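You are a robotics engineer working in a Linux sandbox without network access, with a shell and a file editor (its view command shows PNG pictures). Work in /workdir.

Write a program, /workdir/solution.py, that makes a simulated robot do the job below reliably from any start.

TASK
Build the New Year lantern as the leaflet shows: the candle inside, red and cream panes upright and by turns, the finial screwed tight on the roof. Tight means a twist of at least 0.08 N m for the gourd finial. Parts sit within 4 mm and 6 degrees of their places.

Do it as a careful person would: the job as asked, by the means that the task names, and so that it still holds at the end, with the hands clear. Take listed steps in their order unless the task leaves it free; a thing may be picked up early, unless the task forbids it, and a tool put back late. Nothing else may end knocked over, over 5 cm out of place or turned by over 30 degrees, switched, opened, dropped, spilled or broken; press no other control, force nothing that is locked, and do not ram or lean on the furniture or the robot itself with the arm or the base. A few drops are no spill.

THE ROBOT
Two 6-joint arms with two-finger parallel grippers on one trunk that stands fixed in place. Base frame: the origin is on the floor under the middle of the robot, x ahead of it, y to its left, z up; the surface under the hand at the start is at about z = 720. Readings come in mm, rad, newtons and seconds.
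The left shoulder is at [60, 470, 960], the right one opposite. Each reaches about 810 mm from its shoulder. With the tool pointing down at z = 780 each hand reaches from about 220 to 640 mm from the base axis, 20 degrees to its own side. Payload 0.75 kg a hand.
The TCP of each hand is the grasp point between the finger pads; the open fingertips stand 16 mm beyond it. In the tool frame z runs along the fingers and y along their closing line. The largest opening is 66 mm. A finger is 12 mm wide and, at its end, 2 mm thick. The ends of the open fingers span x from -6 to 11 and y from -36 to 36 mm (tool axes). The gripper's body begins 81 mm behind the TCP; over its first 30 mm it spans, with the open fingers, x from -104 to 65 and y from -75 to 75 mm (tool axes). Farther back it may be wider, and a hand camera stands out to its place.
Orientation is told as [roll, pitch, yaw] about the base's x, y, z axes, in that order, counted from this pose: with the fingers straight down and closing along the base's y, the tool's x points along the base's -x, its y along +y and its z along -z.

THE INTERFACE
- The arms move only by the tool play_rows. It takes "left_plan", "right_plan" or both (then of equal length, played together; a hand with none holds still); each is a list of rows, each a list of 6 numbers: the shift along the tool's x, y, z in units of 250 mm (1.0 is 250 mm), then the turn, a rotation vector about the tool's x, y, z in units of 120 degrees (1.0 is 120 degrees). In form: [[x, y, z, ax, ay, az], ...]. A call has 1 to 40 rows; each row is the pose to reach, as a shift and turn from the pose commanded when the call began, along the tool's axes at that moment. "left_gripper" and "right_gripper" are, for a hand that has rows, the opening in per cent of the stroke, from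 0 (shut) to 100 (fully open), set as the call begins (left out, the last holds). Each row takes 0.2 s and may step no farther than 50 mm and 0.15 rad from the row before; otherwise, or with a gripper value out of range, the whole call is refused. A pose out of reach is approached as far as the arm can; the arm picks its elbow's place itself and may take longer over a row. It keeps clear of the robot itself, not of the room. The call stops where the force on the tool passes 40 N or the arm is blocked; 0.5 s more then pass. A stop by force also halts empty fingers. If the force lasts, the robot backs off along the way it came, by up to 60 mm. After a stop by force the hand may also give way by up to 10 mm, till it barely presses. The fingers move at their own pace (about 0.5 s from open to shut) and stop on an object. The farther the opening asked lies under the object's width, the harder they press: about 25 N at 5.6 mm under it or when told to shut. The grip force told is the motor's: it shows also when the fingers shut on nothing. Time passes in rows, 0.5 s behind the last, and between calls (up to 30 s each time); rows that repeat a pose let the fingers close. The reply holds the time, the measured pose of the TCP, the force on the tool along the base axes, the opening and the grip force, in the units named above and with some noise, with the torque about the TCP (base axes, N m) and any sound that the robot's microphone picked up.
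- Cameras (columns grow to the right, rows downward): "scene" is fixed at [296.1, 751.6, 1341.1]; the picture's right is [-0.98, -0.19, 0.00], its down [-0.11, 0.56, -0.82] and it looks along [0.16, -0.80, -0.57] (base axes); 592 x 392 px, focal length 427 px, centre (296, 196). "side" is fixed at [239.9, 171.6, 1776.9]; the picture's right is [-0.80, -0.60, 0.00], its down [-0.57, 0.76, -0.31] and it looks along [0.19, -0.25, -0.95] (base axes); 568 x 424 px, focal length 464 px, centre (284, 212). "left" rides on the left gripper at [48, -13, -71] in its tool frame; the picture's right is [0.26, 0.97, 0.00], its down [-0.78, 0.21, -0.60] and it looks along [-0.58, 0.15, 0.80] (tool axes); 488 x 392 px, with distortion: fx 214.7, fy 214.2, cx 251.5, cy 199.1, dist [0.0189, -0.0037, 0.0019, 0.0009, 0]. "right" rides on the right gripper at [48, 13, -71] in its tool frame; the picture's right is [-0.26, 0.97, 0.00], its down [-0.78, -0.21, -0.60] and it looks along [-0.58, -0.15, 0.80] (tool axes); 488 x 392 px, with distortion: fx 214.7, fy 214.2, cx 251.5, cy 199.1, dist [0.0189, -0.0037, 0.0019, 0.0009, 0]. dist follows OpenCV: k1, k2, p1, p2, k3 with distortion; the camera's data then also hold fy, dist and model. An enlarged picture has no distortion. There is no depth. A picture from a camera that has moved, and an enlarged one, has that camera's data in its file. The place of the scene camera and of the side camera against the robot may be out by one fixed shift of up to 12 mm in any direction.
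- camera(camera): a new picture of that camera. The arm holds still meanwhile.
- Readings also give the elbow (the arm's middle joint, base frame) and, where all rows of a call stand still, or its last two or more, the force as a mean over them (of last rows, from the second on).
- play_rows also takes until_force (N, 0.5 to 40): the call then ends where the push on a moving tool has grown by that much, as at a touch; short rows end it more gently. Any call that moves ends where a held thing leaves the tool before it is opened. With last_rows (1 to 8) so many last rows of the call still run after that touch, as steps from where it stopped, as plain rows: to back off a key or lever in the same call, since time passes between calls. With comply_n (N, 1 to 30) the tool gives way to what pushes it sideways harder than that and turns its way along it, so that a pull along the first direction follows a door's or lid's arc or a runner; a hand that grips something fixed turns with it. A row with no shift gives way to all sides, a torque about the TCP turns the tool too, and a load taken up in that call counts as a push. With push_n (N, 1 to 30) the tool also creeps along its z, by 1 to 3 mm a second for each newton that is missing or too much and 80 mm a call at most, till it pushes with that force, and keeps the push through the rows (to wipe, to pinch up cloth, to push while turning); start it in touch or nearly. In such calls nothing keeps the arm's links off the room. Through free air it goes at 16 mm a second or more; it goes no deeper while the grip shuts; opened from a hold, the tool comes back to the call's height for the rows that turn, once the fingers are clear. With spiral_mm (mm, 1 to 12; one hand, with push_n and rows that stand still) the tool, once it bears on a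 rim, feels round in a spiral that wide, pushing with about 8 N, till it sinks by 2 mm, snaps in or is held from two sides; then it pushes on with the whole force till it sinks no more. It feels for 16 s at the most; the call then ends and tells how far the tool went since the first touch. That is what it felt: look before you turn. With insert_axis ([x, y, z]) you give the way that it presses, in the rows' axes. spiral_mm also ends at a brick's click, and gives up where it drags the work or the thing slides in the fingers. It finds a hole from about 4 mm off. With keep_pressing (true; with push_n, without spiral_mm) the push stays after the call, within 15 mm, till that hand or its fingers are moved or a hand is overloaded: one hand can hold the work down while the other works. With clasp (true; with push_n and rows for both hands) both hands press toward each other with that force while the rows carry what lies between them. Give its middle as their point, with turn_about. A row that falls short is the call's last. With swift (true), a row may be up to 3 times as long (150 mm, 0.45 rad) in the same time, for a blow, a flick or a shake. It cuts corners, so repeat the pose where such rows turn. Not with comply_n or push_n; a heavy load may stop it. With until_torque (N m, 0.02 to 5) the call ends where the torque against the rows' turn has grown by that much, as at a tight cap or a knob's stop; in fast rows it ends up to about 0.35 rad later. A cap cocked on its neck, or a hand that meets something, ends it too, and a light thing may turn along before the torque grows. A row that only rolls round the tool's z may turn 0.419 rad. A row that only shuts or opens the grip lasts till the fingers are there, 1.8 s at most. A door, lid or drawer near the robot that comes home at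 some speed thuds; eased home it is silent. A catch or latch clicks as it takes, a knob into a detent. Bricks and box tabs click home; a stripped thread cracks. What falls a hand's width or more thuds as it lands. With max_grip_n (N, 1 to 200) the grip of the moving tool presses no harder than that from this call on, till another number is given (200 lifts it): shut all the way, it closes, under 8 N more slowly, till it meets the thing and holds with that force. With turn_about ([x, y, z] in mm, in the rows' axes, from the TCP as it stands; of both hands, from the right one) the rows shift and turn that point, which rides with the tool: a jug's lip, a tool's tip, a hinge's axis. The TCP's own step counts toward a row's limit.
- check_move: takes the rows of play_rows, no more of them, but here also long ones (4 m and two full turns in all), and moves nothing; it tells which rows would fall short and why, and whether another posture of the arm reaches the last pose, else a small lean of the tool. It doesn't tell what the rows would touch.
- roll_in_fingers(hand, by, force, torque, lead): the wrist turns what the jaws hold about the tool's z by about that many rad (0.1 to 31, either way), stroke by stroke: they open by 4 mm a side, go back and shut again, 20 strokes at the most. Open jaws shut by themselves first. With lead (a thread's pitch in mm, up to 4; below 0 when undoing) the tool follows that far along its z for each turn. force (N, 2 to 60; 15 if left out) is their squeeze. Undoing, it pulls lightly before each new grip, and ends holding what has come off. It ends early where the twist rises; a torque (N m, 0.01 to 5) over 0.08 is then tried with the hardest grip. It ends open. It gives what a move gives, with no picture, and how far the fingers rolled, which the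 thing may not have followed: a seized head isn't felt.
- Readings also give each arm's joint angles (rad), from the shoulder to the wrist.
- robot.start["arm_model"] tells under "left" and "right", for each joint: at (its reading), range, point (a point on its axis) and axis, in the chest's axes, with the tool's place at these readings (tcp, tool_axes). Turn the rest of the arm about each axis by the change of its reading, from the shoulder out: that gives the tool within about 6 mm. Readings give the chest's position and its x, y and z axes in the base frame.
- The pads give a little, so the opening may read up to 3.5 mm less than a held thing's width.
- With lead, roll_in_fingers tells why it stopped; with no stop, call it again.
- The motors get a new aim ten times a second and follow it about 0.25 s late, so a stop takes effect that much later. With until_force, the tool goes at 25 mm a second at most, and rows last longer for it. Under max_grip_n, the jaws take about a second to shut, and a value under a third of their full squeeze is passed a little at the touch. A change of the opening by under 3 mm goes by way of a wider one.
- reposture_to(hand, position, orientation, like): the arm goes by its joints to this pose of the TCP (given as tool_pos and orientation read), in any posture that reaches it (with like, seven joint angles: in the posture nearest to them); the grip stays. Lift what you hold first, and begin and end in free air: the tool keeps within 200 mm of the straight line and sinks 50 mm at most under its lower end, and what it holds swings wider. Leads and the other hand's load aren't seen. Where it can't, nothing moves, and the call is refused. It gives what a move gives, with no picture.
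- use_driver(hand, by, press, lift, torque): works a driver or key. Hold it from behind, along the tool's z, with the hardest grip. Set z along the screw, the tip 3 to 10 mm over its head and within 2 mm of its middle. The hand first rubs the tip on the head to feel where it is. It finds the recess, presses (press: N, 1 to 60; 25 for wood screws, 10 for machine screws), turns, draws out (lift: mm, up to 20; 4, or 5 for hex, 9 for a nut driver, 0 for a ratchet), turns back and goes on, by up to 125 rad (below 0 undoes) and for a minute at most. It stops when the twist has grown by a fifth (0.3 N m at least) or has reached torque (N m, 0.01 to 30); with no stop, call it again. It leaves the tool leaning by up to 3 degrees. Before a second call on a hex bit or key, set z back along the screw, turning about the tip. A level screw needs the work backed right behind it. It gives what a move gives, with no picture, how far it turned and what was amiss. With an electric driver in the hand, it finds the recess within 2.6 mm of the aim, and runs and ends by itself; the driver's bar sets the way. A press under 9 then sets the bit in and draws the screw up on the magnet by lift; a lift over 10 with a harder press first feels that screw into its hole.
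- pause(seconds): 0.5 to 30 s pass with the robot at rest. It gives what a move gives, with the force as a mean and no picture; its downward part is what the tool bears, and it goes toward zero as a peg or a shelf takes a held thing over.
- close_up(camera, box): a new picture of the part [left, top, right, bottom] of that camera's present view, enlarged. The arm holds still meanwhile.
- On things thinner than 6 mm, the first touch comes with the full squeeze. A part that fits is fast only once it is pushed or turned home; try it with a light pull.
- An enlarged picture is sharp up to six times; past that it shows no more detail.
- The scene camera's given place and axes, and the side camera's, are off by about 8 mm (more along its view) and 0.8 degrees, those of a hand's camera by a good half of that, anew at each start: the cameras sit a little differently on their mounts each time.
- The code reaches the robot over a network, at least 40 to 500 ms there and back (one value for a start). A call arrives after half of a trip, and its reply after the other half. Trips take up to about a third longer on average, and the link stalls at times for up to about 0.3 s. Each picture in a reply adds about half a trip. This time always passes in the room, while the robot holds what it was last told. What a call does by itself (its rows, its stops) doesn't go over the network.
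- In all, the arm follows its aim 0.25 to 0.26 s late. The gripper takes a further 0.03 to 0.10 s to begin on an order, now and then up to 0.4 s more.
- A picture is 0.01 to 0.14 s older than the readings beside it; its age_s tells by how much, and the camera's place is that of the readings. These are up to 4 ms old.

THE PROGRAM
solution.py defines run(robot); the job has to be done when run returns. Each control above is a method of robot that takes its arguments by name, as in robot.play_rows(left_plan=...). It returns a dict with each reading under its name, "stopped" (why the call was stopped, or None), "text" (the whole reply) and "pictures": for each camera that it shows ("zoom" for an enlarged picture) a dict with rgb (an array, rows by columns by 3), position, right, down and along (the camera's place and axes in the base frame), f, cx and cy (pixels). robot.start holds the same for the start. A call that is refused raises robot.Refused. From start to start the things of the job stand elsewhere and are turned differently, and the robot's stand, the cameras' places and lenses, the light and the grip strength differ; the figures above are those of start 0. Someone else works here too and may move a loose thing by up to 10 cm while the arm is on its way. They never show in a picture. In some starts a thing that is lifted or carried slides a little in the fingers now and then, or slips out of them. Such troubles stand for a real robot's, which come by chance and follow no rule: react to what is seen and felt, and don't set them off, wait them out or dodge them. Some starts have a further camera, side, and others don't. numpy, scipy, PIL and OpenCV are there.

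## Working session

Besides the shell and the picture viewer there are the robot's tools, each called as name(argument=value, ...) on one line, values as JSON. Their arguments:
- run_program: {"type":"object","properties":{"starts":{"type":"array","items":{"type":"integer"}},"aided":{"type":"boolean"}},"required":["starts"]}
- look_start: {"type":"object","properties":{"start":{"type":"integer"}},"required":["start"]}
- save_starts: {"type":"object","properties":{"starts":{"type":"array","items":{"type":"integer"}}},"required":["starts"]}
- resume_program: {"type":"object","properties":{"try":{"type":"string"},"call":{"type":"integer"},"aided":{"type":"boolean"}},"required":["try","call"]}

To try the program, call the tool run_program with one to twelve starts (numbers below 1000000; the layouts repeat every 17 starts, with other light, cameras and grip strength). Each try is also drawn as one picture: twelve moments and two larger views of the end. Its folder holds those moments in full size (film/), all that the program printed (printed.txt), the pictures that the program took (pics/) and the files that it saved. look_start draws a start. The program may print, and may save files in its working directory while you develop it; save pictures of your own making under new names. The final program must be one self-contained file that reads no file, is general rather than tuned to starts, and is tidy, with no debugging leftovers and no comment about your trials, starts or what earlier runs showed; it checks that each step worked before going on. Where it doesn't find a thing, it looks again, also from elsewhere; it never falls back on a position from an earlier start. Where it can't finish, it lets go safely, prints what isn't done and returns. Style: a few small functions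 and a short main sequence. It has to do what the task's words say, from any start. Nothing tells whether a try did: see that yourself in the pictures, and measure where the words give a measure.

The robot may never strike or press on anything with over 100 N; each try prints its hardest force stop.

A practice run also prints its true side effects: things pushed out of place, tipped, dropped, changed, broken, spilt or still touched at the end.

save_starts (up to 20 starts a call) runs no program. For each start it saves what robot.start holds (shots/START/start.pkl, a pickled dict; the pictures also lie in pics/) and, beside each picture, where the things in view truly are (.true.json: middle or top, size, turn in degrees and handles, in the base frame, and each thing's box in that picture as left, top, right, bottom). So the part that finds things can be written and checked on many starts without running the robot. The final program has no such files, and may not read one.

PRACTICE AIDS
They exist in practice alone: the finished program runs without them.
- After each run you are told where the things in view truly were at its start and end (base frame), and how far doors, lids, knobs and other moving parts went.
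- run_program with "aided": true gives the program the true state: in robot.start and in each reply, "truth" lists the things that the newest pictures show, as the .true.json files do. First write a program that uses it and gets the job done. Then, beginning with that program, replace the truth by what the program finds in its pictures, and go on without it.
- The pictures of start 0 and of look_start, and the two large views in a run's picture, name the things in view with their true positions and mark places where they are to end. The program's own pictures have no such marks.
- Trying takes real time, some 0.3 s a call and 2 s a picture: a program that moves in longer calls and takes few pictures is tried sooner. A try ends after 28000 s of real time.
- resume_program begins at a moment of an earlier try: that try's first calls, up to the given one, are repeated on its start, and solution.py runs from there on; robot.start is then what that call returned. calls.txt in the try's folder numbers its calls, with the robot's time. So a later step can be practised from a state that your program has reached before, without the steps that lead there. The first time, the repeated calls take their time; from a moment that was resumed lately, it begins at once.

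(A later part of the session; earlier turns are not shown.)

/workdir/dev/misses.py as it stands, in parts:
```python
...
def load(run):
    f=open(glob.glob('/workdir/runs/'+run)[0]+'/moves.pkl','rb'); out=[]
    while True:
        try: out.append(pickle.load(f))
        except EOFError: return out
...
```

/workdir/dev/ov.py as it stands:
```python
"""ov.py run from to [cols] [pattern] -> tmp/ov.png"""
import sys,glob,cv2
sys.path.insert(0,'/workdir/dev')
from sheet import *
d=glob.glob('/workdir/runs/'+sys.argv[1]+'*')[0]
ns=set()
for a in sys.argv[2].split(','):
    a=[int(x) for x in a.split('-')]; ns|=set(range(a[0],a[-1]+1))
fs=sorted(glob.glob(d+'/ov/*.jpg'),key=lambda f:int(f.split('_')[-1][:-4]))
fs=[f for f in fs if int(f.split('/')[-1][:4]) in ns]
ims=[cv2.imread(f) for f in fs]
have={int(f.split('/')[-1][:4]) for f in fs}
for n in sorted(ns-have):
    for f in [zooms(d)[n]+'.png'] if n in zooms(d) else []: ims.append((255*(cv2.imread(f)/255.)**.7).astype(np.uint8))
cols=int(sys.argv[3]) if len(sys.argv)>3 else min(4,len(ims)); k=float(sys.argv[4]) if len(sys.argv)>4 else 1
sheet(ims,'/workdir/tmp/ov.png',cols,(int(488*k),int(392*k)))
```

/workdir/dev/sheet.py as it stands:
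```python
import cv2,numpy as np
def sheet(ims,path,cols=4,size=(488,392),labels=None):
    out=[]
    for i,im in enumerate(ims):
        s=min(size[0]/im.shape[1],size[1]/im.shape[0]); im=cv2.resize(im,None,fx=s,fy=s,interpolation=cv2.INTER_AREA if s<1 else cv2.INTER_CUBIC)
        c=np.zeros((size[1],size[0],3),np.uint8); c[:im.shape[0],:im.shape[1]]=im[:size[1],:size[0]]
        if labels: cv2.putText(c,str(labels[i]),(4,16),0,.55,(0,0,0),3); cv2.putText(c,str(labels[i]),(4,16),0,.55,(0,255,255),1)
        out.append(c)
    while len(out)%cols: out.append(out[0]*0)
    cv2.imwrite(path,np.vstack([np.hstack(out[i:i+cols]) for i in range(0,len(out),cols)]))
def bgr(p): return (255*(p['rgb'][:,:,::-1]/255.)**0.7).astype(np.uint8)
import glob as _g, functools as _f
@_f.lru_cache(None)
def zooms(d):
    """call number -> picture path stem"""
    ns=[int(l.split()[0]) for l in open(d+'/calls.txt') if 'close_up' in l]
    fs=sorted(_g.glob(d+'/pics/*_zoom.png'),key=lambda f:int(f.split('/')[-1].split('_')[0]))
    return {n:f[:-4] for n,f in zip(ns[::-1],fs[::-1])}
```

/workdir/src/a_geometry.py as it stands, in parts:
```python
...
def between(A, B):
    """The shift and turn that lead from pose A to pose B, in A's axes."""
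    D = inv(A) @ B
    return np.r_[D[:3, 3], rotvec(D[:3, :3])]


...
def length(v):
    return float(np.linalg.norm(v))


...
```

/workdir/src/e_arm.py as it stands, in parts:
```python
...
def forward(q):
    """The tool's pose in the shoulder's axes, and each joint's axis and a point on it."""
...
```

```bash
cd /workdir; grep -n "^\[37[4-9] \|^\[38[0-9] " runs/019_start3/log.txt | cut -c1-200; python3 dev/ov.py 019_start3 381,382,391,392 4 0.95; cp tmp/ov.png tmp/ov1.png;  python3 dev/ov.py 019_start13 492,493,502,503 4 0.95; python3 -c "
import cv2,numpy as np
cv2.imwrite('tmp/ov.png',np.vstack([cv2.imread('tmp/ov1.png'),cv2.imread('tmp/ov.png')]))"
```

```text
683:[375 680 1509]     measure r base0 score 0.78 amount 403 f 459 moved [ 0.   0.8 -0.2] [0. 0. 0.] sd [0.5 0.6 0.7] [0.2 0.1 0.2]
684:[375 680 1509]     measure r cream pane13 score 0.69 amount 233 f 459 moved [-0.1  0.   0. ] [-0. -0.  0.] sd [0.3 0.5 0.6] [0.2 0.2 0.2]
685:[376 680 1512]     measure l base0 score 0.71 amount 706 f 498 moved [-0. -0.  0.] [ 0. -0. -0.] sd [0.3 0.6 0.7] [0.1 0.1 0.1]
686:[376 680 1512]     measure l cream pane13 score 0.69 amount 212 f 498 moved [ 0.  -0.2 -0.3] [-0.   0.1 -0. ] sd [0.5 0.9 0.8] [0.2 0.2 0.2]
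687:[376 680 1512]    steer r base0 True before [1.3 1.2 7.3] [ 0.2 -0.1 -0.1] after [2.1 2.2 7.2] [ 0.3  0.  -0. ]
688:[377 683 1515]      move r 3 by [  1.   5.  20.  -6. -23.   3.] miss [-1.8 -3.4 -1.4  3.9  0.3 -2.2]
689:[378 683 1517]     measure r base0 score 0.78 amount 410 f 459 moved [ 0.2  0.1 -0.4] [-0. -0. -0.] sd [0.3 0.3 0.6] [0.1 0.1 0.1]
690:[378 683 1517]     measure r cream pane13 score 0.68 amount 228 f 459 moved [-0.   0.   0.1] [ 0. -0.  0.] sd [0.2 0.4 0.5] [0.2 0.1 0.2]
691:[379 683 1520]     measure l base0 score 0.71 amount 701 f 510 moved [-0.1 -0.   0.1] [-0. -0. -0.] sd [0.3 0.6 0.7] [0.1 0.1 0.1]
692:[379 683 1520]     measure l cream pane13 score 0.67 amount 182 f 510 moved [-0.1 -0.1 -0.2] [-0. -0. -0.] sd [0.4 0.9 0.7] [0.2 0.2 0.2]
693:[379 683 1520]    steer r base0 True before [1.  0.8 1.8] [ 0.3 -0.2 -0.1] after [2.1 2.  1.6] [ 0.3 -0.1 -0. ]
694:[380 686 1523]      move r 2 by [ 1. -2.  9. -5. -4.  3.] miss [-1.1 -4.4  2.2  3.  -4.2 -1.5]
695:[381 686 1524]     measure r base0 score 0.79 amount 418 f 462 moved [ 0.   0.1 -0.3] [-0.  0. -0.] sd [0.2 0.3 0.6] [0.1 0.1 0.1]
696:[381 686 1524]     measure r cream pane13 score 0.69 amount 229 f 462 moved [-0.  -0.   0.1] [ 0. -0.  0.] sd [0.2 0.4 0.5] [0.2 0.1 0.2]
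697:[382 686 1526]     measure l base0 score 0.71 amount 708 f 510 moved [-0. -0.  0.] [ 0. -0. -0.] sd [0.2 0.6 0.7] [0.1 0.1 0.1]
698:[382 686 1526]     measure l cream pane13 score 0.67 amount 180 f 510 moved [-0.1 -0.2 -0.2] [-0.  0. -0.] sd [0.4 0.9 0.7] [0.2 0.1 0.2]
699:[382 686 1526]    steer r base0 True before [0.9 0.8 1.3] [ 0.3 -0.3 -0.1] after [2.  2.1 1.1] [ 0.4 -0.2 -0. ]
700:[383 688 1529]      move r 2 by [ 1. -1.  6. -5.  0.  3.] miss [-1.6 -4.9  3.   4.1 -2.8 -2.5]
701:[384 688 1531]     measure r base0 score 0.79 amount 400 f 463 moved [ 0.   0.2 -0.3] [-0.  0. -0.] sd [0.2 0.3 0.6] [0.1 0.1 0.1]
702:[384 688 1531]     measure r cream pane13 score 0.67 amount 229 f 463 moved [-0.   0.   0.1] [ 0. -0.  0.] sd [0.2 0.4 0.5] [0.2 0.1 0.1]
703:[385 688 1533]     measure l base0 score 0.71 amount 708 f 510 moved [-0.   0.   0.1] [ 0. -0. -0.] sd [0.2 0.6 0.7] [0.1 0.1 0.1]
704:[385 688 1533]     measure l cream pane13 score 0.67 amount 180 f 510 moved [-0.1 -0.1 -0.1] [-0.  0. -0.] sd [0.4 0.9 0.7] [0.2 0.1 0.2]
705:[385 688 1533]    steer r base0 True before [0.2 0.6 1.2] [ 0.3 -0.2 -0.1] after [1.6 1.9 1.1] [ 0.4 -0.1 -0. ]
706:[386 690 1537]      move r 2 by [ 1. -1.  5. -6. -0.  4.] miss [-0.3 -5.4  3.6 -4.  -1.7  2.9]
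707:[387 690 1539]     measure r base0 score 0.80 amount 391 f 464 moved [ 0.1  0.2 -0.5] [-0.  0.  0.] sd [0.2 0.3 0.6] [0.1 0.1 0.1]
708:[387 690 1539]     measure r cream pane13 score 0.67 amount 228 f 464 moved [-0.  -0.   0.2] [ 0. -0. -0.] sd [0.2 0.4 0.5] [0.2 0.1 0.1]
709:[388 690 1541]     measure l base0 score 0.72 amount 704 f 510 moved [-0.1  0.1  0.1] [-0. -0. -0.] sd [0.2 0.6 0.7] [0.1 0.1 0.1]
710:[388 690 1541]     measure l cream pane13 score 0.67 amount 188 f 510 moved [-0.1 -0.1 -0.1] [ 0.  0. -0.] sd [0.4 0.9 0.7] [0.2 0.1 0.2]
711:[388 690 1541]    steer r base0 True before [ 0.5 -1.1  1.4] [-0.1 -0.3 -0.1] after [2.  0.5 1.1] [ 0.  -0.2  0. ]
712:[388 690 1541]   steered False
713:[389 694 1547]      move r 6 by [ -0.  17.  19.   1. -32.  -1.] miss [ 0.1 -6.2 -7.   0.6  5.7  0.2]
714:[389 694 1547]   pressed False [ 2.4  1.3 15.5] [ 0.2 -0.4 -0. ] force [0.4, -0.4, 4.1]
```

View /workdir/tmp/ov.png

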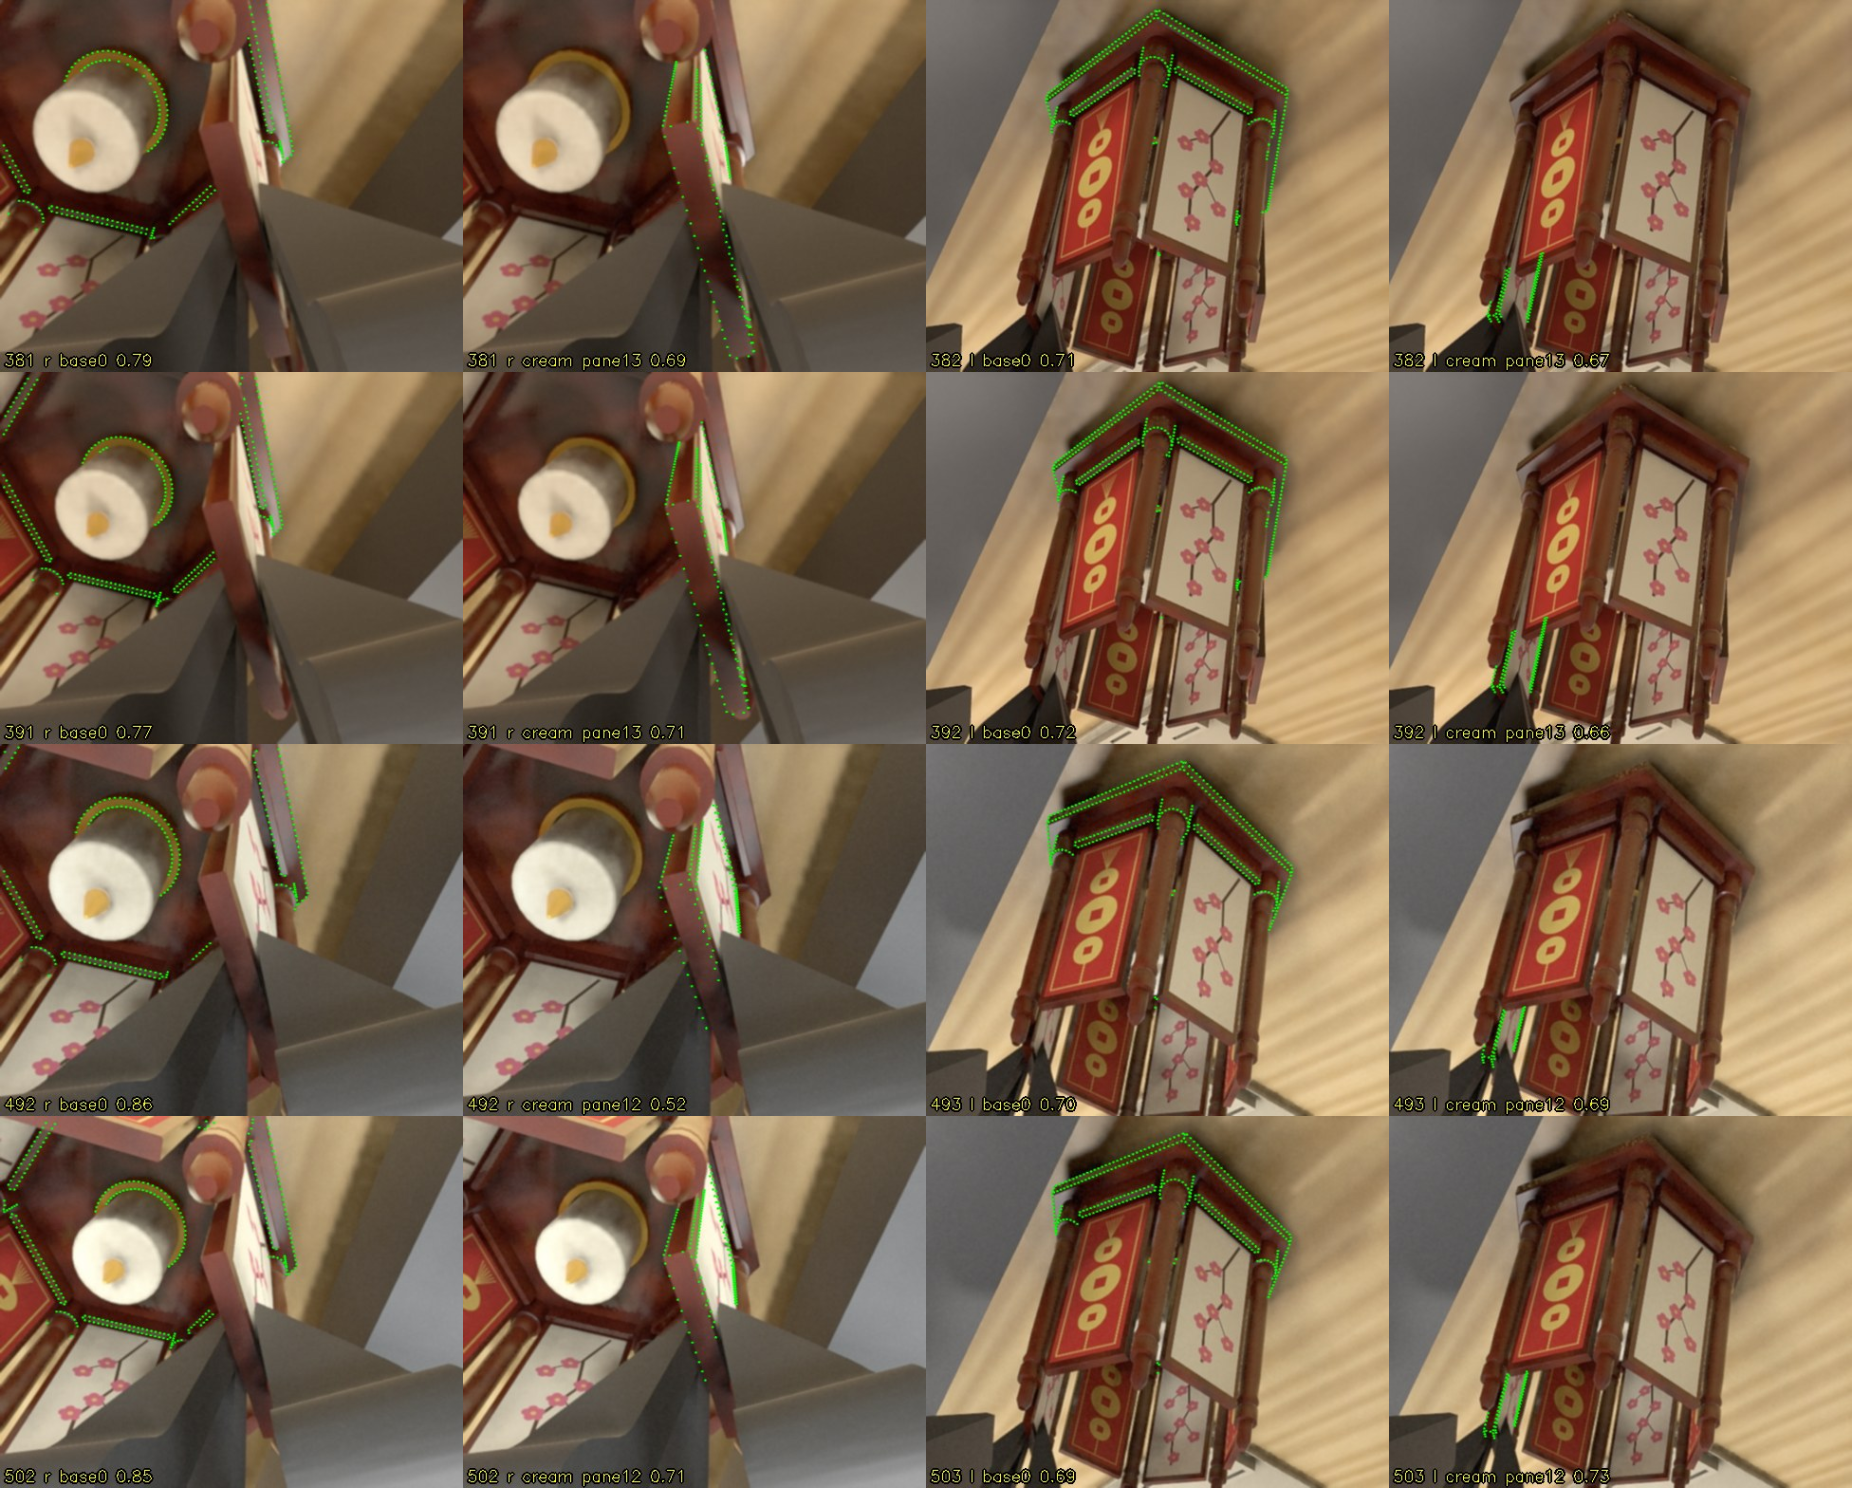

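```bash
cd /workdir; cat > dev/drift.py <<'E'
import sys,pickle,glob,numpy as np
np.set_printoptions(precision=1,suppress=True,linewidth=220)
def moves(run):
    out=[]
    with open('/workdir/runs/%s/moves.pkl'%run,'rb') as f:
        while True:
            try: out.append(pickle.load(f))
            except EOFError: return out
if __name__=='__main__':
    M=[m for m in moves(sys.argv[1]) if m['side'][0]==sys.argv[2]]
    for a,b in zip(M,M[1:]):
        if int(sys.argv[3])<=a['n']<=int(sys.argv[4]):
            print(a['n'],len(a['path']),'by',((a['path'][-1]-a['q0'])*1e3).round(),'miss',(a['q1']-a['path'][-1])*1e3,'drift',(b['q0']-a['q1'])*1e3,'sag',a['sag'][1:3]*1e3,'play',a['play'][1:3]*1e3, 'q',a['q1'].round(2).tolist()[:5])
E
python3 dev/drift.py 019_start3 r 340 410; echo; python3 dev/drift.py 019_start13 r 455 505
```

```text
340 8 by [  -4.   80.   51.   -1. -135.    1.] miss [ 0.8  2.  -7.  -3.1  2.5  0.1] drift [ 2.7  3.2 -3.5  1.2  1.   1.7] sag [21.2  6.9] play [18.2  7.8] q [0.08, 0.46, 1.81, -0.01, 0.8]
342 2 by [-3. -4. 10.  1. -4.  1.] miss [-0.1  0.3 -0.8  0.8 -1.1 -0.4] drift [ 0.3  0.  -0.  -0.   0.   0.3] sag [21.4  6.4] play [18.   8.3] q [0.08, 0.46, 1.81, -0.01, 0.79]
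345 8 by [  0. -89. -52.   1. 140.  -2.] miss [-0.7  1.8  3.9  0.5 -2.8 -2.7] drift [ 3.4  2.4 -3.2 -1.   0.7  2.2] sag [21.5  6.3] play [18.   8.3] q [0.08, 0.37, 1.76, -0.01, 0.93]
347 20 by [ 885.  322. -937.    5.  670. 1198.] miss [-0.6  0.1  2.3  2.8 -0.1  0.8] drift [-0.2  6.  -8.6  0.   0.8 -1.5] sag [21.6  6.7] play [18.2  8.4] q [0.96, 0.69, 0.83, -0.0, 1.6]
350 21 by [  -0.   64.  323.   -4. -386.    3.] miss [-0.9 -3.2  3.   2.7 -1.  -0.2] drift [-0.7  5.2 -6.5  0.7  1.3 -1.5] sag [21.7  7. ] play [18.2  8.4] q [0.96, 0.76, 1.14, -0.0, 1.22]
353 2 by [  2.   5.  12.  -4. -17.   4.] miss [ 0.7  0.6 -1.8  2.7  2.5 -0.6] drift [0. 0. 0. 0. 0. 0.] sag [21.3  7.3] play [18.5  8.1] q [0.97, 0.77, 1.15, -0.0, 1.2]
354 2 by [-1. -1.  2. -3. -3.  1.] miss [ 0.3 -3.   5.1 -1.9 -3.9  2.8] drift [-0.3  4.5 -6.2  0.2  0.4 -1.2] sag [21.4  7.1] play [18.5  8.3] q [0.96, 0.77, 1.15, -0.01, 1.2]
357 6 by [  0.  12.  17.   1. -27.   0.] miss [ 0.3  0.6 -0.7  0.4 -0.5  0.5] drift [0. 0. 0. 0. 0. 0.] sag [21.1  7.6] play [18.2  7.8] q [0.96, 0.79, 1.16, -0.01, 1.17]
358 6 by [ -0.  14.  14.  -0. -28.  -0.] miss [ 0.2 -3.1  1.1  1.  -0.4  0.2] drift [ 0.4  1.2 -2.4 -1.8 -0.3  1.2] sag [21.1  7.6] play [18.2  7.8] q [0.96, 0.8, 1.18, -0.01, 1.14]
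360 8 by [  0. -51. -58.   0. 109.  -1.] miss [-0.3  1.2 -0.7  1.7 -6.2 -0.6] drift [-0.3  5.6 -8.2  0.1  2.7 -1.4] sag [21.1  7.6] play [18.2  7.8] q [0.97, 0.75, 1.12, -0.01, 1.24]
363 16 by [ -707.  -195.   369.   -10.  -211. -1018.] miss [-0.6 -0.8  2.5 -1.6 -2.3 -0.5] drift [ 1.7  4.7 -7.1  1.   3.5  1.1] sag [21.2  7.5] play [18.3  7.8] q [0.26, 0.56, 1.48, -0.02, 1.03]
365 8 by [  -2.   70.   48.   -3. -123.   -2.] miss [ 0.9  1.2 -1.9 -0.5  2.1  1. ] drift [-0.3 -0.1 -1.1  0.   1.1 -0.4] sag [21.1  7.8] play [18.2  7.5] q [0.26, 0.63, 1.52, -0.02, 0.92]
368 8 by [  0. -73. -51.   1. 124.  -2.] miss [-0.1  1.9  0.8 -0.2 -2.7  2.2] drift [ 2.1  4.  -6.4  0.5  3.8 -0.1] sag [21.2  7.6] play [18.1  7.7] q [0.26, 0.56, 1.47, -0.02, 1.04]
370 31 by [ 885. -149. -212.   14.  409.  147.] miss [-1.  -2.9  1.3  4.   1.5  0.4] drift [ 0.6  7.  -7.8  1.8  1.7 -0.8] sag [21.4  7.7] play [18.3  7.8] q [1.14, 0.41, 1.25, 0.0, 1.45]
373 21 by [   1.  116.  278.   -6. -397.    2.] miss [-1.  -0.  -5.4  2.9  2.5 -1. ] drift [ 0.5  4.6 -7.6  2.7  3.2 -1.7] sag [21.1  7.8] play [18.   7.6] q [1.14, 0.54, 1.52, 0.0, 1.06]
376 3 by [  1.   5.  20.  -6. -23.   3.] miss [-1.8 -3.4 -1.4  3.9  0.3 -2.2] drift [ 0.5  5.5 -8.1  1.3  3.4 -0.9] sag [21.1  7.3] play [18.   8.1] q [1.14, 0.54, 1.53, 0.0, 1.04]
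379 2 by [ 1. -2.  9. -5. -4.  3.] miss [-1.1 -4.4  2.2  3.  -4.2 -1.5] drift [ 0.2  5.5 -8.4  2.3  4.2 -1.7] sag [20.8  7.1] play [18.3  8.3] q [1.14, 0.54, 1.53, 0.0, 1.04]
382 2 by [ 1. -1.  6. -5.  0.  3.] miss [-1.6 -4.9  3.   4.1 -2.8 -2.5] drift [ 0.7  5.8 -8.7  1.3  3.4 -0.8] sag [20.4  7.4] play [17.9  8.1] q [1.14, 0.54, 1.53, 0.0, 1.04]
385 2 by [ 1. -1.  5. -6. -0.  4.] miss [-0.3 -5.4  3.6 -4.  -1.7  2.9] drift [ 0.6  6.4 -9.1  2.3  2.6 -2. ] sag [19.9  7.7] play [17.4  7.8] q [1.14, 0.54, 1.53, -0.01, 1.04]
388 6 by [ -0.  17.  19.   1. -32.  -1.] miss [ 0.1 -6.2 -7.   0.6  5.7  0.2] drift [0. 0. 0. 0. 0. 0.] sag [19.4  8. ] play [16.9  7.4] q [1.14, 0.56, 1.53, -0.0, 1.02]
389 4 by [  0. -24. -17.  -0.  48.  -0.] miss [ 0.   0.8  2.   0.7 -2.8 -1. ] drift [ 1.1  5.6 -9.5  1.8  7.6  0.4] sag [19.4  8. ] play [16.9  7.4] q [1.14, 0.54, 1.52, -0.0, 1.06]
394 3 by [ -3.   4.  23.   2. -34.  -3.] miss [ 1.8 -1.9 -2.6  2.1  0.7  0.3] drift [0. 0. 0. 0. 0. 0.] sag [19.4  8.2] play [17.   7.6] q [1.14, 0.54, 1.53, 0.0, 1.03]
395 2 by [-2.  2.  3. -2. -1. -0.] miss [-0.8  0.7 -1.6  3.1  1.1 -3.8] drift [ 0.6  5.3 -7.6  1.9  1.6 -1.3] sag [19.3  8. ] play [17.2  7.9] q [1.14, 0.55, 1.53, 0.0, 1.04]
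398 2 by [ 0. -6.  8. -5. -2.  5.] miss [-0.5 -0.7  1.3  2.2 -2.4 -3.2] drift [ 0.4  6.1 -8.9  2.9  3.5 -2. ] sag [19.3  7.8] play [17.1  8. ] q [1.14, 0.54, 1.53, 0.0, 1.03]
401 2 by [ 0. -5.  7. -5. -0.  5.] miss [-0.9 -1.9  3.3  3.1 -1.8 -5.1] drift [ 0.7  6.3 -9.   2.   3.1 -0.1] sag [19.3  7.9] play [17.   7.9] q [1.14, 0.54, 1.53, 0.0, 1.03]
404 2 by [ 0. -4.  5. -5. -1.  5.] miss [-1.  -2.7  3.9  3.  -1.8 -5.1] drift [ 0.2  5.9 -9.2  1.8  3.4 -0.3] sag [19.1  8.3] play [16.8  7.6] q [1.14, 0.54, 1.53, 0.0, 1.03]
407 6 by [  1.  15.  18.  -5. -33.   5.] miss [-1.2 -7.3 -5.6  1.3  0.8 -3.5] drift [0. 0. 0. 0. 0. 0.] sag [18.8  8.6] play [16.6  7.2] q [1.14, 0.56, 1.54, 0.0, 1.01]
408 4 by [  1. -23. -19.  -1.  53.   4.] miss [-0.5  5.1  0.1  0.8 -0.7 -2.7] drift [ 0.3  5.1 -7.6  3.1  1.7 -2.5] sag [18.8  8.6] play [16.6  7.2] q [1.14, 0.54, 1.52, 0.0, 1.06]

456 2 by [  3.   8.   9.  -2. -16.   8.] miss [-0.3 -3.2  2.7 -0.2  0.6  0.3] drift [-2.6  1.7 -2.4  1.8 -0.2 -3.3] sag [21.2  5.1] play [17.   8.1] q [0.91, 0.68, 1.3, 0.09, 1.19]
459 6 by [  4.  17.  13.  -2. -29.   4.] miss [ 0.3 -3.3  1.1 -0.6  0.6 -1. ] drift [0. 0. 0. 0. 0. 0.] sag [20.8  5.4] play [17.3  7.8] q [0.92, 0.69, 1.31, 0.09, 1.16]
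460 6 by [ -0.  20.  11.   1. -29.   1.] miss [-0.7 -2.9  1.3  1.4  3.1 -0.9] drift [ 0.4 -1.1  1.5  0.2 -2.4  0.1] sag [20.8  5.4] play [17.3  7.8] q [0.91, 0.71, 1.32, 0.09, 1.13]
462 8 by [ -1. -59. -56.  -1. 115.   1.] miss [-0.6  0.7 -2.2 -0.9  1.7  1.8] drift [-3.4  3.3 -5.1  2.1  2.5 -5.2] sag [20.8  5.4] play [17.3  7.8] q [0.91, 0.65, 1.26, 0.09, 1.25]
465 14 by [ -589.   -30.   113.   -22.  -132. -1126.] miss [-0.3  2.7 -4.1 -0.6  4.5  1.3] drift [ -1.5   6.8 -10.9   2.9   5.9  -3. ] sag [20.9  5.1] play [17.4  7.6] q [0.32, 0.63, 1.37, 0.07, 1.12]
467 8 by [   3.   69.   44.   -6. -109.   14.] miss [ 0.4  2.9 -5.3 -1.   2.8  1.2] drift [ -0.    6.7 -10.9   1.2   5.9  -0.1] sag [21.2  5. ] play [17.6  8. ] q [0.32, 0.7, 1.4, 0.07, 1.02]
469 2 by [ -1.  -9.  16.   1. -10.  -2.] miss [ 1.4  1.7 -3.6  3.7  1.1 -0.1] drift [ -0.7   5.9 -11.4   2.4   6.9  -1.7] sag [21.5  5. ] play [17.3  8.4] q [0.32, 0.7, 1.4, 0.07, 1.02]
471 2 by [-1. -8. 16. -5. -9.  1.] miss [ 0.3  0.1 -2.   2.8  1.9 -2.5] drift [ -1.2   7.  -12.    3.1   8.8  -2.3] sag [21.7  5. ] play [17.5  8.4] q [0.32, 0.7, 1.4, 0.07, 1.02]
473 2 by [  1.  -7.  14.  -7. -10.   6.] miss [-0.8  0.5 -3.4  4.6 -1.  -5.3] drift [ -0.9   6.6 -10.5   3.2   5.9  -2.8] sag [21.7  5. ] play [17.5  8.4] q [0.32, 0.7, 1.4, 0.08, 1.01]
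475 2 by [ 2. -7. 14. -8. -5.  8.] miss [-1.  -1.   0.4  2.5  1.8 -5.3] drift [-0.8 -0.4 -1.7 -2.   0.6  0.4] sag [21.7  5. ] play [17.6  8.4] q [0.32, 0.7, 1.4, 0.07, 1.02]
478 8 by [ -1. -69. -50.   1. 120.  -2.] miss [ 0.2  2.4 -2.5  1.1 -2.  -3.4] drift [ -1.    6.  -10.2   2.7   7.3  -1.8] sag [21.6  5.1] play [17.5  8.4] q [0.32, 0.63, 1.35, 0.07, 1.13]
480 29 by [ 811. -256.  -57.   13.  347.  306.] miss [-3.  -5.   3.2  2.8 -2.9 -2. ] drift [-3.2  7.  -9.2  2.1  2.7 -2.9] sag [21.9  5. ] play [17.7  8.2] q [1.13, 0.38, 1.28, 0.09, 1.49]
483 2 by [ 5.  3. 11. -2. -8.  5.] miss [-1.7 -4.4  1.8  0.   0.5 -0.7] drift [0. 0. 0. 0. 0. 0.] sag [21.4  5.4] play [17.2  7.8] q [1.13, 0.38, 1.29, 0.09, 1.48]
484 20 by [   5.  129.  253.    1. -381.    1.] miss [-1.2 -0.4 -4.2  3.   1.9 -2.7] drift [-2.5  6.5 -9.2  1.8  2.9 -3.8] sag [20.9  5.5] play [17.7  7.7] q [1.13, 0.51, 1.53, 0.1, 1.1]
487 3 by [  5.   5.  19.  -5. -21.   7.] miss [-1.2  2.3 -5.5  0.6  3.9 -1.5] drift [ -4.3   6.8 -11.1   3.3   5.5  -5.8] sag [20.9  5.1] play [17.7  8.1] q [1.13, 0.53, 1.54, 0.09, 1.09]
490 2 by [ 6. -8. 15. -5. -8.  8.] miss [-1.4  1.3 -2.2  1.1  0.2 -2.2] drift [ -3.1   5.3 -10.    2.4   5.   -2.6] sag [21.1  5. ] play [17.5  8.4] q [1.13, 0.53, 1.54, 0.09, 1.09]
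493 2 by [ 5. -6. 11. -4. -3.  6.] miss [-2.  -0.3 -1.7  2.  -0.7 -3.9] drift [ -3.1   5.9 -10.2   2.2   4.8  -2.4] sag [21.2  5. ] play [17.6  8.4] q [1.13, 0.53, 1.54, 0.09, 1.09]
496 2 by [ 5. -5. 11. -5. -3.  7.] miss [-2.2 -1.3  2.   0.3  1.5 -2.6] drift [-3.6  6.  -9.9  3.1  4.5 -5.8] sag [21.2  5. ] play [17.6  8.4] q [1.13, 0.53, 1.54, 0.09, 1.09]
499 6 by [  6.  14.  21.  -4. -37.   9.] miss [ -2.7 -19.5  -7.2  -3.7   4.6  -3.1] drift [0. 0. 0. 0. 0. 0.] sag [21.1  5.2] play [17.4  8.2] q [1.13, 0.53, 1.55, 0.09, 1.06]
500 3 by [  2. -11. -16.   4.  50.   3.] miss [ 0.2 -3.5  3.3 -0.6 -2.2  2.7] drift [-3.7  6.  -9.9  3.3  4.3 -5.5] sag [21.1  5.2] play [17.4  8.2] q [1.14, 0.51, 1.53, 0.09, 1.11]
505 3 by [ 10.  11.   7. -14. -12.  15.] miss [-2.  -4.5  1.6  0.7  1.5 -1.2] drift [-3.6  6.8 -9.9  2.8  3.7 -5. ] sag [20.7  5.6] play [17.1  8.4] q [1.14, 0.52, 1.53, 0.08, 1.1]
```

```bash
cd /workdir; cat > tmp/t2.py <<'E'
exec(open('/workdir/dev/offline.py').read())
from drift import moves
np.set_printoptions(precision=2,suppress=True,linewidth=220)
for run in sorted(glob.glob('runs/019_*')):
    run=run.split('/')[1]
    for side in 'lr':
        M=[m for m in moves(run) if m['side'][0]==side]; D=[]
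        for a,b in zip(M,M[1:]):
            d=between(forward(a['q1'])[0],forward(b['q0'])[0])
            if length(d)>1e-6 and length(d[:3])<6 and length(d[3:])<.02 and b['n']-a['n']<=3: D.append(np.r_[a['n'],d[:3],d[3:]*1e3])
        D=np.array(D)
        if len(D)>3: print(run,side,len(D),'median',np.median(D[:,1:],0),'first',np.median(D[:4,1:4],0),'last',np.median(D[-4:,1:4],0),'mad',np.median(abs(D[:,1:4]-np.median(D[:,1:4],0)),0))
E
python3 tmp/t2.py; cat runs/019_start3/pics/000_right.json | head -c 900; echo; cat runs/019_start3/pics/004_zoom.json | head -c 900
```

```text
019_start1 l 65 median [ 0.16 -0.2  -0.11 -0.39 -0.52 -0.38] first [ 0.33 -0.24 -0.27] last [ 0.29 -0.62 -0.34] mad [0.22 0.25 0.19]
019_start1 r 39 median [ 0.07 -1.63  0.06 -0.69  0.    0.34] first [-0.04 -0.62  0.44] last [ 0.03 -1.63  0.04] mad [0.13 0.2  0.13]
019_start11 l 53 median [-0.21  0.27 -0.04  0.15 -0.26  1.  ] first [-0.43  0.22  0.  ] last [-0.01  0.08 -0.23] mad [0.29 0.23 0.16]
019_start11 r 9 median [-0.42  0.54 -0.18  0.7  -0.99  0.01] first [-0.53  0.65 -0.2 ] last [-0.22  0.34 -0.19] mad [0.18 0.33 0.12]
019_start13 l 65 median [-0.13 -0.22 -0.28  0.94  0.47  0.02] first [ 0.03 -0.4  -0.28] last [-0.08 -0.34 -0.27] mad [0.2  0.37 0.18]
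019_start13 r 119 median [-0.72 -1.63  0.01 -2.03 -1.22 -0.2 ] first [-0.62 -0.76  0.54] last [-0.74 -2.26 -0.02] mad [0.16 0.46 0.12]
019_start14 l 74 median [0.24 0.2  0.05 1.56 0.35 0.58] first [0.1  0.34 0.12] last [0.08 0.04 0.01] mad [0.18 0.19 0.14]
019_start14 r 98 median [ 1.08  0.12 -0.11  0.8  -0.    0.05] first [ 0.57 -0.12 -0.23] last [1.34 0.01 0.11] mad [0.27 0.25 0.11]
019_start2 l 61 median [ 0.13 -0.06 -0.06 -1.62 -0.   -0.14] first [ 0.29  0.09 -0.16] last [ 0.3   0.1  -0.08] mad [0.36 0.16 0.17]
019_start2 r 65 median [ 0.56 -0.94  0.09 -0.32  0.   -1.24] first [-0.1  -0.35  0.41] last [ 0.46 -1.12  0.01] mad [0.25 0.19 0.11]
019_start3 l 59 median [-0.23 -0.17 -0.08 -0.21 -0.16  0.02] first [-0.32 -0.47 -0.09] last [-0.12 -0.46 -0.24] mad [0.13 0.36 0.12]
019_start3 r 74 median [-1.11 -0.74  0.25 -0.57 -0.68 -0.71] first [-0.93 -0.36  0.04] last [-1.14 -1.35  0.36] mad [0.23 0.52 0.14]
019_start4 r 5 median [ 0.59 -0.4   0.03 -0.05  0.61 -1.32] first [ 0.72 -0.31  0.02] last [ 0.42 -0.28  0.04] mad [0.34 0.15 0.03]
019_start5 l 77 median [-0.43  0.21 -0.01 -0.4   0.    0.24] first [-0.63 -0.    0.16] last [-0.45 -0.12 -0.06] mad [0.37 0.22 0.18]
019_start5 r 119 median [-0.53  1.01 -0.26  0.1  -0.12  0.11] first [-0.54  0.94 -0.64] last [-0.32  0.89 -0.36] mad [0.51 0.48 0.15]
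019_start6 l 94 median [-0.09 -0.02 -0.15 -0.31  1.15 -0.84] first [-0.35  0.15 -0.28] last [-0.32  0.09 -0.2 ] mad [0.21 0.13 0.14]
019_start6 r 89 median [ 0.35 -1.04 -0.02 -0.69  1.38 -0.  ] first [-0.06 -0.69  0.11] last [ 0.25 -0.94  0.12] mad [0.32 0.3  0.12]
019_start7 l 80 median [ 0.47  0.08 -0.02 -0.   -0.12  0.55] first [0.59 0.14 0.05] last [ 0.22  0.08 -0.08] mad [0.25 0.21 0.15]
019_start7 r 151 median [ 1.68  0.39  0.17  1.12 -0.   -0.49] first [ 0.93  0.04 -0.12] last [1.15 0.13 0.28] mad [0.25 0.23 0.16]
019_start8 l 66 median [ 0.13 -0.08 -0.04 -0.3   0.02 -0.09] first [ 0.01  0.18 -0.03] last [ 0.15 -0.1   0.11] mad [0.14 0.23 0.1 ]
019_start8 r 8 median [ 0.45 -0.06 -0.19 -1.84 -0.53  0.13] first [ 0.55 -0.21 -0.24] last [ 0.21  0.1  -0.19] mad [0.28 0.25 0.13]
019_start9 r 40 median [-0.4   1.31 -0.17  0.46  1.31 -0.43] first [-0.25  0.74 -0.57] last [-0.32  1.29 -0.05] mad [0.18 0.15 0.14]
{"position": [317.4, -189.7, 1061.3], "right": [0.2551, 0.9669, -0.0108], "down": [0.7809, -0.1994, 0.592], "along": [0.5703, -0.1595, -0.8058], "f": 214.7, "cx": 251.5, "cy": 199.1, "fy": 214.2, "dist": [0.0189, -0.0037, 0.0019, 0.0009, 0], "model": "radial", "age_s": 0.048}
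{"position": [317.3, -189.6, 1061.4], "right": [0.2555, 0.9668, -0.01], "down": [0.7814, -0.2004, 0.591], "along": [0.5694, -0.1589, -0.8066], "f": 216.7, "cx": 251.6, "cy": 199.8, "age_s": 0.045}
```

```bash
cd /workdir; cat > tmp/t2.py <<'E'
exec(open('/workdir/dev/offline.py').read())
from drift import moves
np.set_printoptions(precision=2,suppress=True,linewidth=220)
for run in sorted(glob.glob('runs/019_*')):
    run=run.split('/')[1]
    for side in 'lr':
        M=[m for m in moves(run) if m['side'][0]==side]; A=[];B=[];N=[]
        for a,b in zip(M,M[1:]):
            Ta,Tb=forward(a['q1'])[0],forward(b['q0'])[0]; d=between(Ta,Tb)
            calls=[l.split()[3] for l in open('runs/%s/calls.txt'%run) if l[0].isdigit() and a['n']+1<int(l.split()[0])<=b['n']]
            if length(d)>1e-6 and calls and set(calls)=={'close_up'} and len(a['path'])<38: A.append(np.c_[np.eye(3),Ta[:3,:3]]); B.append(Tb[:3,3]-Ta[:3,3]); N.append(np.r_[d[3:]*1e3])
        if len(A)>15:
            x=np.linalg.lstsq(np.vstack(A),np.concatenate(B),rcond=None)[0]; r=np.array(B)-np.array(A)@x
            print(run,side,len(A),'base',x[:3],'tool',x[3:],'resid sd',r.std(0),'max',abs(r).max(0),'rot mean',np.mean(N,0),'sd',np.std(N,0))
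E
python3 tmp/t2.py
```

```text
019_start1 l 54 base [-0.16  0.63 -0.32] tool [-0.36 -0.62 -0.3 ] resid sd [0.17 0.14 0.16] max [0.44 0.36 0.43] rot mean [-0.45 -0.44 -0.27] sd [0.69 0.74 0.59]
019_start1 r 34 base [ 1.19  0.77 -0.41] tool [ 0.72 -0.57 -0.55] resid sd [0.17 0.15 0.15] max [0.49 0.34 0.39] rot mean [-0.79  0.07  0.56] sd [0.61 0.61 0.66]
019_start11 l 49 base [-0.22 -0.43  0.09] tool [-0.24  0.63  0.04] resid sd [0.21 0.22 0.23] max [0.74 0.78 0.73] rot mean [ 0.23 -0.37  1.05] sd [0.87 1.01 0.76]
019_start13 l 55 base [-0.43  0.48  0.3 ] tool [-0.47 -0.5   0.06] resid sd [0.17 0.23 0.23] max [0.55 1.03 0.73] rot mean [0.85 0.52 0.03] sd [1.37 1.2  0.83]
019_start13 r 103 base [0.37 1.18 0.02] tool [ 0.31 -1.44 -0.03] resid sd [0.18 0.15 0.16] max [0.89 0.51 0.5 ] rot mean [-2.1  -1.24 -0.16] sd [0.92 0.84 0.69]
019_start14 l 60 base [0.46 0.04 0.07] tool [ 0.53 -0.09  0.11] resid sd [0.16 0.14 0.19] max [0.6  0.34 0.52] rot mean [1.85 0.41 0.74] sd [0.65 0.73 0.66]
019_start14 r 83 base [ 0.38 -0.79  0.  ] tool [ 0.45  0.6  -0.16] resid sd [0.17 0.17 0.18] max [0.42 0.38 0.5 ] rot mean [ 0.77 -0.05  0.05] sd [0.64 0.69 0.67]
019_start2 l 52 base [0.17 0.4  0.93] tool [ 0.56 -0.29  0.74] resid sd [0.17 0.22 0.25] max [0.47 0.67 0.91] rot mean [-1.72 -0.18 -0.28] sd [0.99 1.1  0.79]
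019_start2 r 57 base [1.01 0.23 0.21] tool [ 0.78 -0.03  0.25] resid sd [0.18 0.19 0.18] max [0.49 0.66 0.66] rot mean [-0.41 -0.03 -1.24] sd [0.83 1.   0.83]
019_start3 l 52 base [-0.49  0.15 -0.36] tool [-0.72 -0.19 -0.29] resid sd [0.17 0.24 0.2 ] max [0.55 0.89 0.62] rot mean [-0.26 -0.33  0.03] sd [1.13 1.5  0.97]
019_start3 r 66 base [-0.18  0.83 -0.07] tool [-0.48 -0.99  0.17] resid sd [0.17 0.19 0.19] max [0.57 0.55 0.58] rot mean [-0.75 -0.76 -0.7 ] sd [1.2  0.87 0.75]
019_start5 l 61 base [-0.14 -0.63  0.1 ] tool [-0.22  0.63  0.03] resid sd [0.19 0.18 0.25] max [0.7  0.48 1.21] rot mean [-0.47  0.01  0.53] sd [0.98 0.95 0.88]
019_start5 r 94 base [-1.19 -0.4   0.1 ] tool [-1.19  0.4  -0.09] resid sd [0.21 0.18 0.18] max [0.67 0.51 0.61] rot mean [ 0.22 -0.23  0.29] sd [0.95 0.92 0.84]
019_start6 l 70 base [0.02 0.36 0.34] tool [-0.09 -0.28  0.2 ] resid sd [0.21 0.22 0.26] max [0.74 0.9  1.16] rot mean [-0.23  1.27 -1.02] sd [1.03 1.42 0.82]
019_start6 r 75 base [0.7  0.3  0.38] tool [ 0.82 -0.51  0.3 ] resid sd [0.2  0.17 0.18] max [0.67 0.5  0.59] rot mean [-0.82  1.29  0.01] sd [0.81 0.95 0.79]
019_start7 l 66 base [0.58 0.03 0.  ] tool [ 0.86 -0.2  -0.08] resid sd [0.22 0.21 0.19] max [0.59 0.76 0.51] rot mean [-0.03 -0.07  0.66] sd [1.   1.01 0.9 ]
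019_start7 r 129 base [ 0.75 -0.88  0.05] tool [0.86 1.14 0.19] resid sd [0.16 0.15 0.17] max [0.58 0.4  0.64] rot mean [ 1.27 -0.08 -0.62] sd [0.83 0.79 0.68]
019_start8 l 78 base [ 0.44 -0.11  0.17] tool [ 0.5  -0.03 -0.01] resid sd [0.15 0.15 0.17] max [0.36 0.38 0.46] rot mean [-0.12  0.17 -0.24] sd [1.04 0.95 0.87]
019_start9 r 34 base [-0.97 -0.72 -0.41] tool [-1.22  0.32 -0.31] resid sd [0.2  0.2  0.22] max [0.69 0.52 0.6 ] rot mean [ 0.39  1.47 -0.41] sd [1.17 0.95 0.84]
```

```bash
cd /workdir; n=$(grep -n "STEP draw" runs/019_start4/log.txt | cut -d: -f1); tail -n +$n runs/019_start4/log.txt | cut -c1-190 | grep -v "^  File\|^    \|thing " | head -30; for s in 1 2 3 5 6 7 9 11 13 14; do echo "== $s"; n=$(grep -n "STEP draw" runs/019_start$s/log.txt | cut -d: -f1); tail -n +$n runs/019_start$s/log.txt | grep "confirm.*True\|text:\|SLIP" | cut -c1-190 | head -8; done; cat dev/t_plan.py
```

```text
[65 100 231] STEP draw_base_near
[65 100 231]   plan r base0 cost 1.67 tilt 35 q [ 0.79  1.34  0.6  -0.26  0.62  0.43]
[66 109 245]   travel r [566.  -3. 792.] err [-3.5  0.8 -1.6] [ 0.1 -0.1  0.2] q [ 0.77  1.27  0.6  -0.19  0.68  0.41] cpu 0.1
[67 109 248]     measure r base0 score 0.09 amount 872 f 313 moved [0.4 0.  1.7] [ 0.  -0.2  0.3] sd [1.4 1.4 1.2] [0.2 0.3 1. ]
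[68 113 253]   travel r [446. -39. 971.] err [ 0.3 -0.7 -0. ] [ 0.1 -0.1  0.1] q [0.82 0.69 1.03 0.05 0.98 0.01] cpu 0.0
[68 113 253] STATE saved 68
[69 113 257]  guesses right base 29 [0.59 0.54 0.45 0.44 0.37 0.36 0.34 0.33]
[70 113 261]   confirm base [627.5  60.  720. ] True 0.80 [627.37  60.95 719.59]
[70 113 261] FAILED Traceback (most recent call last):
<run_path>.Trouble: the base is out of reach

[70 113 261]    MISSING finial16
== 1
[63 103 228]    text: right hand out of reach, approached as far as the arm can: row 29 (row 29: the arm would meet the robot's body; short by 4.0 mm and 0.0 rad)
[122 199 418]   confirm post [440.  307.5 726. ] True 0.86 [440.72 307.47 727.6 ]
== 2
[69 134 264]    text: right hand out of reach, approached as far as the arm can: row 30 (row 30: the arm would meet the robot's body; short by 4.0 mm and 0.0 rad)
== 3
== 5
[572 1090 2432]   confirm finial [757.5 290.  723. ] True 0.64 [758.05 292.03 721.55]
[669 1315 2906]    text: stopped in row 26 (right hand): the torque grew by the amount asked; the commanded pose is now the measured one
== 6
[59 111 240]   confirm base [477.5 -57.5 720. ] True 0.88 [478.97 -57.28 719.72]
[492 891 2046]   confirm finial [670.   62.5 723. ] True 0.61 [670.14  63.16 722.58]
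[495 900 2055]    text: left hand out of reach, approached as far as the arm can: row 7 (row 7: joint 2 at its end (1 is at the shoulder); short by 8.0 mm and 0.0 rad)
[496 902 2057]    text: left hand out of reach, approached as far as the arm can: row 2 (row 2: joint 2 at its end (1 is at the shoulder); short by 5.0 mm and 0.0 rad)
[497 903 2058]    text: left hand out of reach, approached as far as the arm can: row 3 (row 3: joint 2 at its end (1 is at the shoulder); short by 5.0 mm and 0.0 rad)
[498 904 2059]    text: left hand out of reach, approached as far as the arm can: row 3 (row 3: joint 2 at its end (1 is at the shoulder); short by 5.0 mm and 0.0 rad)
[500 906 2062]    text: left hand out of reach, approached as far as the arm can: row 3 (row 3: joint 2 at its end (1 is at the shoulder); short by 7.0 mm and 0.0 rad)
[501 908 2064]    text: left hand out of reach, approached as far as the arm can: row 3 (row 3: joint 2 at its end (1 is at the shoulder); short by 4.0 mm and 0.0 rad)
== 7
[657 1072 2537]   confirm finial [680.  217.5 723. ] True 0.61 [677.33 218.06 724.93]
[769 1289 2941]    text: stopped in row 7 (right hand): the torque grew by the amount asked; the commanded pose is now the measured one
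== 9
[64 104 229]    text: right hand out of reach, approached as far as the arm can: row 7 (row 7: the arm would meet the robot's body; short by 5.0 mm and 0.017 rad)
[65 106 234]    text: right hand out of reach, approached as far as the arm can: row 7 (row 7: the arm would meet the robot's body; short by 4.0 mm and 0.0 rad)
[72 118 261]   confirm base [292.5 -42.5 720. ] True 0.83 [292.59 -41.24 719.79]
== 11
== 13
== 14
[437 662 1569]    text: stopped in row 9 (left hand): the held thing left the tool; the commanded pose is now the measured one
[437 662 1569] SLIPPED crown14 believed [686.43 335.18 777.26] width 0.0
[441 667 1579]   confirm crown [687.5 337.5 733. ] True 0.77 [688.51 338.12 730.36]
[503 760 1814]   confirm finial [672.5 167.5 723. ] True 0.64 [671.13 167.99 724.97]
[619 944 2309]    text: stopped in row 8 (right hand): the torque grew by the amount asked; the commanded pose is now the measured one
"""offline planning on all layouts with a perfect robot"""
import sys,glob,pickle,time,json
for p in sorted(glob.glob('/workdir/src/*.py')): exec(open(p).read())
np.set_printoptions(precision=2,suppress=True,linewidth=200)
V='-v' in sys.argv
def truth(n):
    out={}
    for f in glob.glob(f'/workdir/shots/{n}/pics/*.true.json'):
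        for t in json.load(open(f))['things']: out[tuple(t['centre'])]=t
    return list(out.values())
ROWS=[0]
def follow(s,path,opening=None,free=True,**k):
    bad=[q for q in path if not(0.3<q[2]<2.65 and abs(q[3])<3 and -0.1<q[4]<2.15 and abs(q[5])<2.95)]
    if bad: print('   LIMIT',s.side,len(bad),bad[len(bad)//2])
    ROWS[0]+=len(path)+5
    s.links.read=path[-1].copy()
    if opening is not None: s.width=opening
Arm.follow=follow; Arm.anchor=lambda s:None
Arm.roll=lambda *a,**k:None; Job.screw_down=lambda *a:True
def grip(s,o,**k): s.width=o if o else s.want
Arm.grip=grip
def look(s,arm,t,*a,**k):
    if V and arm.held is not t and not t.found: print('look at unfound')
    return [t,*a]
Scene.look=look; Scene.look_at_fingers=lambda s,a:True
def search(s,arm,kinds):
    for t in s.all(*kinds): t.found=True
Scene.search=search
ot=Hands.take
def take(s,arm,t,*a,**k):
    arm.want=t.kind.width-1; return ot(s,arm,t,*a,**k)
Hands.take=take
op=Hands.plan_grasp
def pg(s,arm,t,*a):
    r=op(s,arm,t,*a)
    if V or r[0]>2.5: print('   grasp',arm.side,t.kind.name,'cost %.2f'%r[0],'tilt %.0f'%(180-lean(r[1])/DEG),'q',arm.joints(t.pose@r[1]),'gap %.0f'%s.clearance(arm,t.pose@r[1],t.kind.opening,t))
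    return r
Hands.plan_grasp=pg
otr=Cell.travel
def tr(s,arm,B,*a,**k):
    t=time.time(); r=ROWS[0]; otr(s,arm,B,*a,**k)
    if V or time.time()-t>6: print('      travel',arm.side,B[:3,3].round(),'rows',ROWS[0]-r,'q',arm.links.read,'cpu %.1f'%(time.time()-t))
Cell.travel=tr
FIN={0:(672,130),13:(675,80),5:(767,287)}
for n in [int(a) for a in sys.argv[1:] if a[0]!='-']:
    class R: start=pickle.load(open(f'/workdir/shots/{n}/start.pkl','rb'))
    J=Job(R); tt=truth(n); ROWS[0]=0; t0=time.time()
    for t in J.things:
        if t.kind is FINIAL:
            y0=np.mean([x['centre'][1] for x in truth(n) if 'post' in x['name']])-315; t.expect(pose((*FIN.get(n,(680,y0+220)),722)),1,1); continue
        m=next(x for x in tt if all(w in x['name'] for w in t.kind.name.split())); tt.remove(m)
        t.expect(pose((*m['centre'][:2],m['centre'][2]-m['size'][2]/2))@turned((m['yaw']+90*('pane' in m['name']))*DEG),1,1)
    try:
        for step in STEPS if 'STEPS' in globals() else ['get_ready','draw_base_near','put_candle','put_posts','put_panes','put_crown','put_roof','fetch_finial','put_finial','withdraw']:
            if V: print(step)
            getattr(J,step)()
        print(n,'ok rows',ROWS[0],'cpu %.0f'%(time.time()-t0))
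    except Trouble as e: print(n,'TROUBLE',step,e)
```

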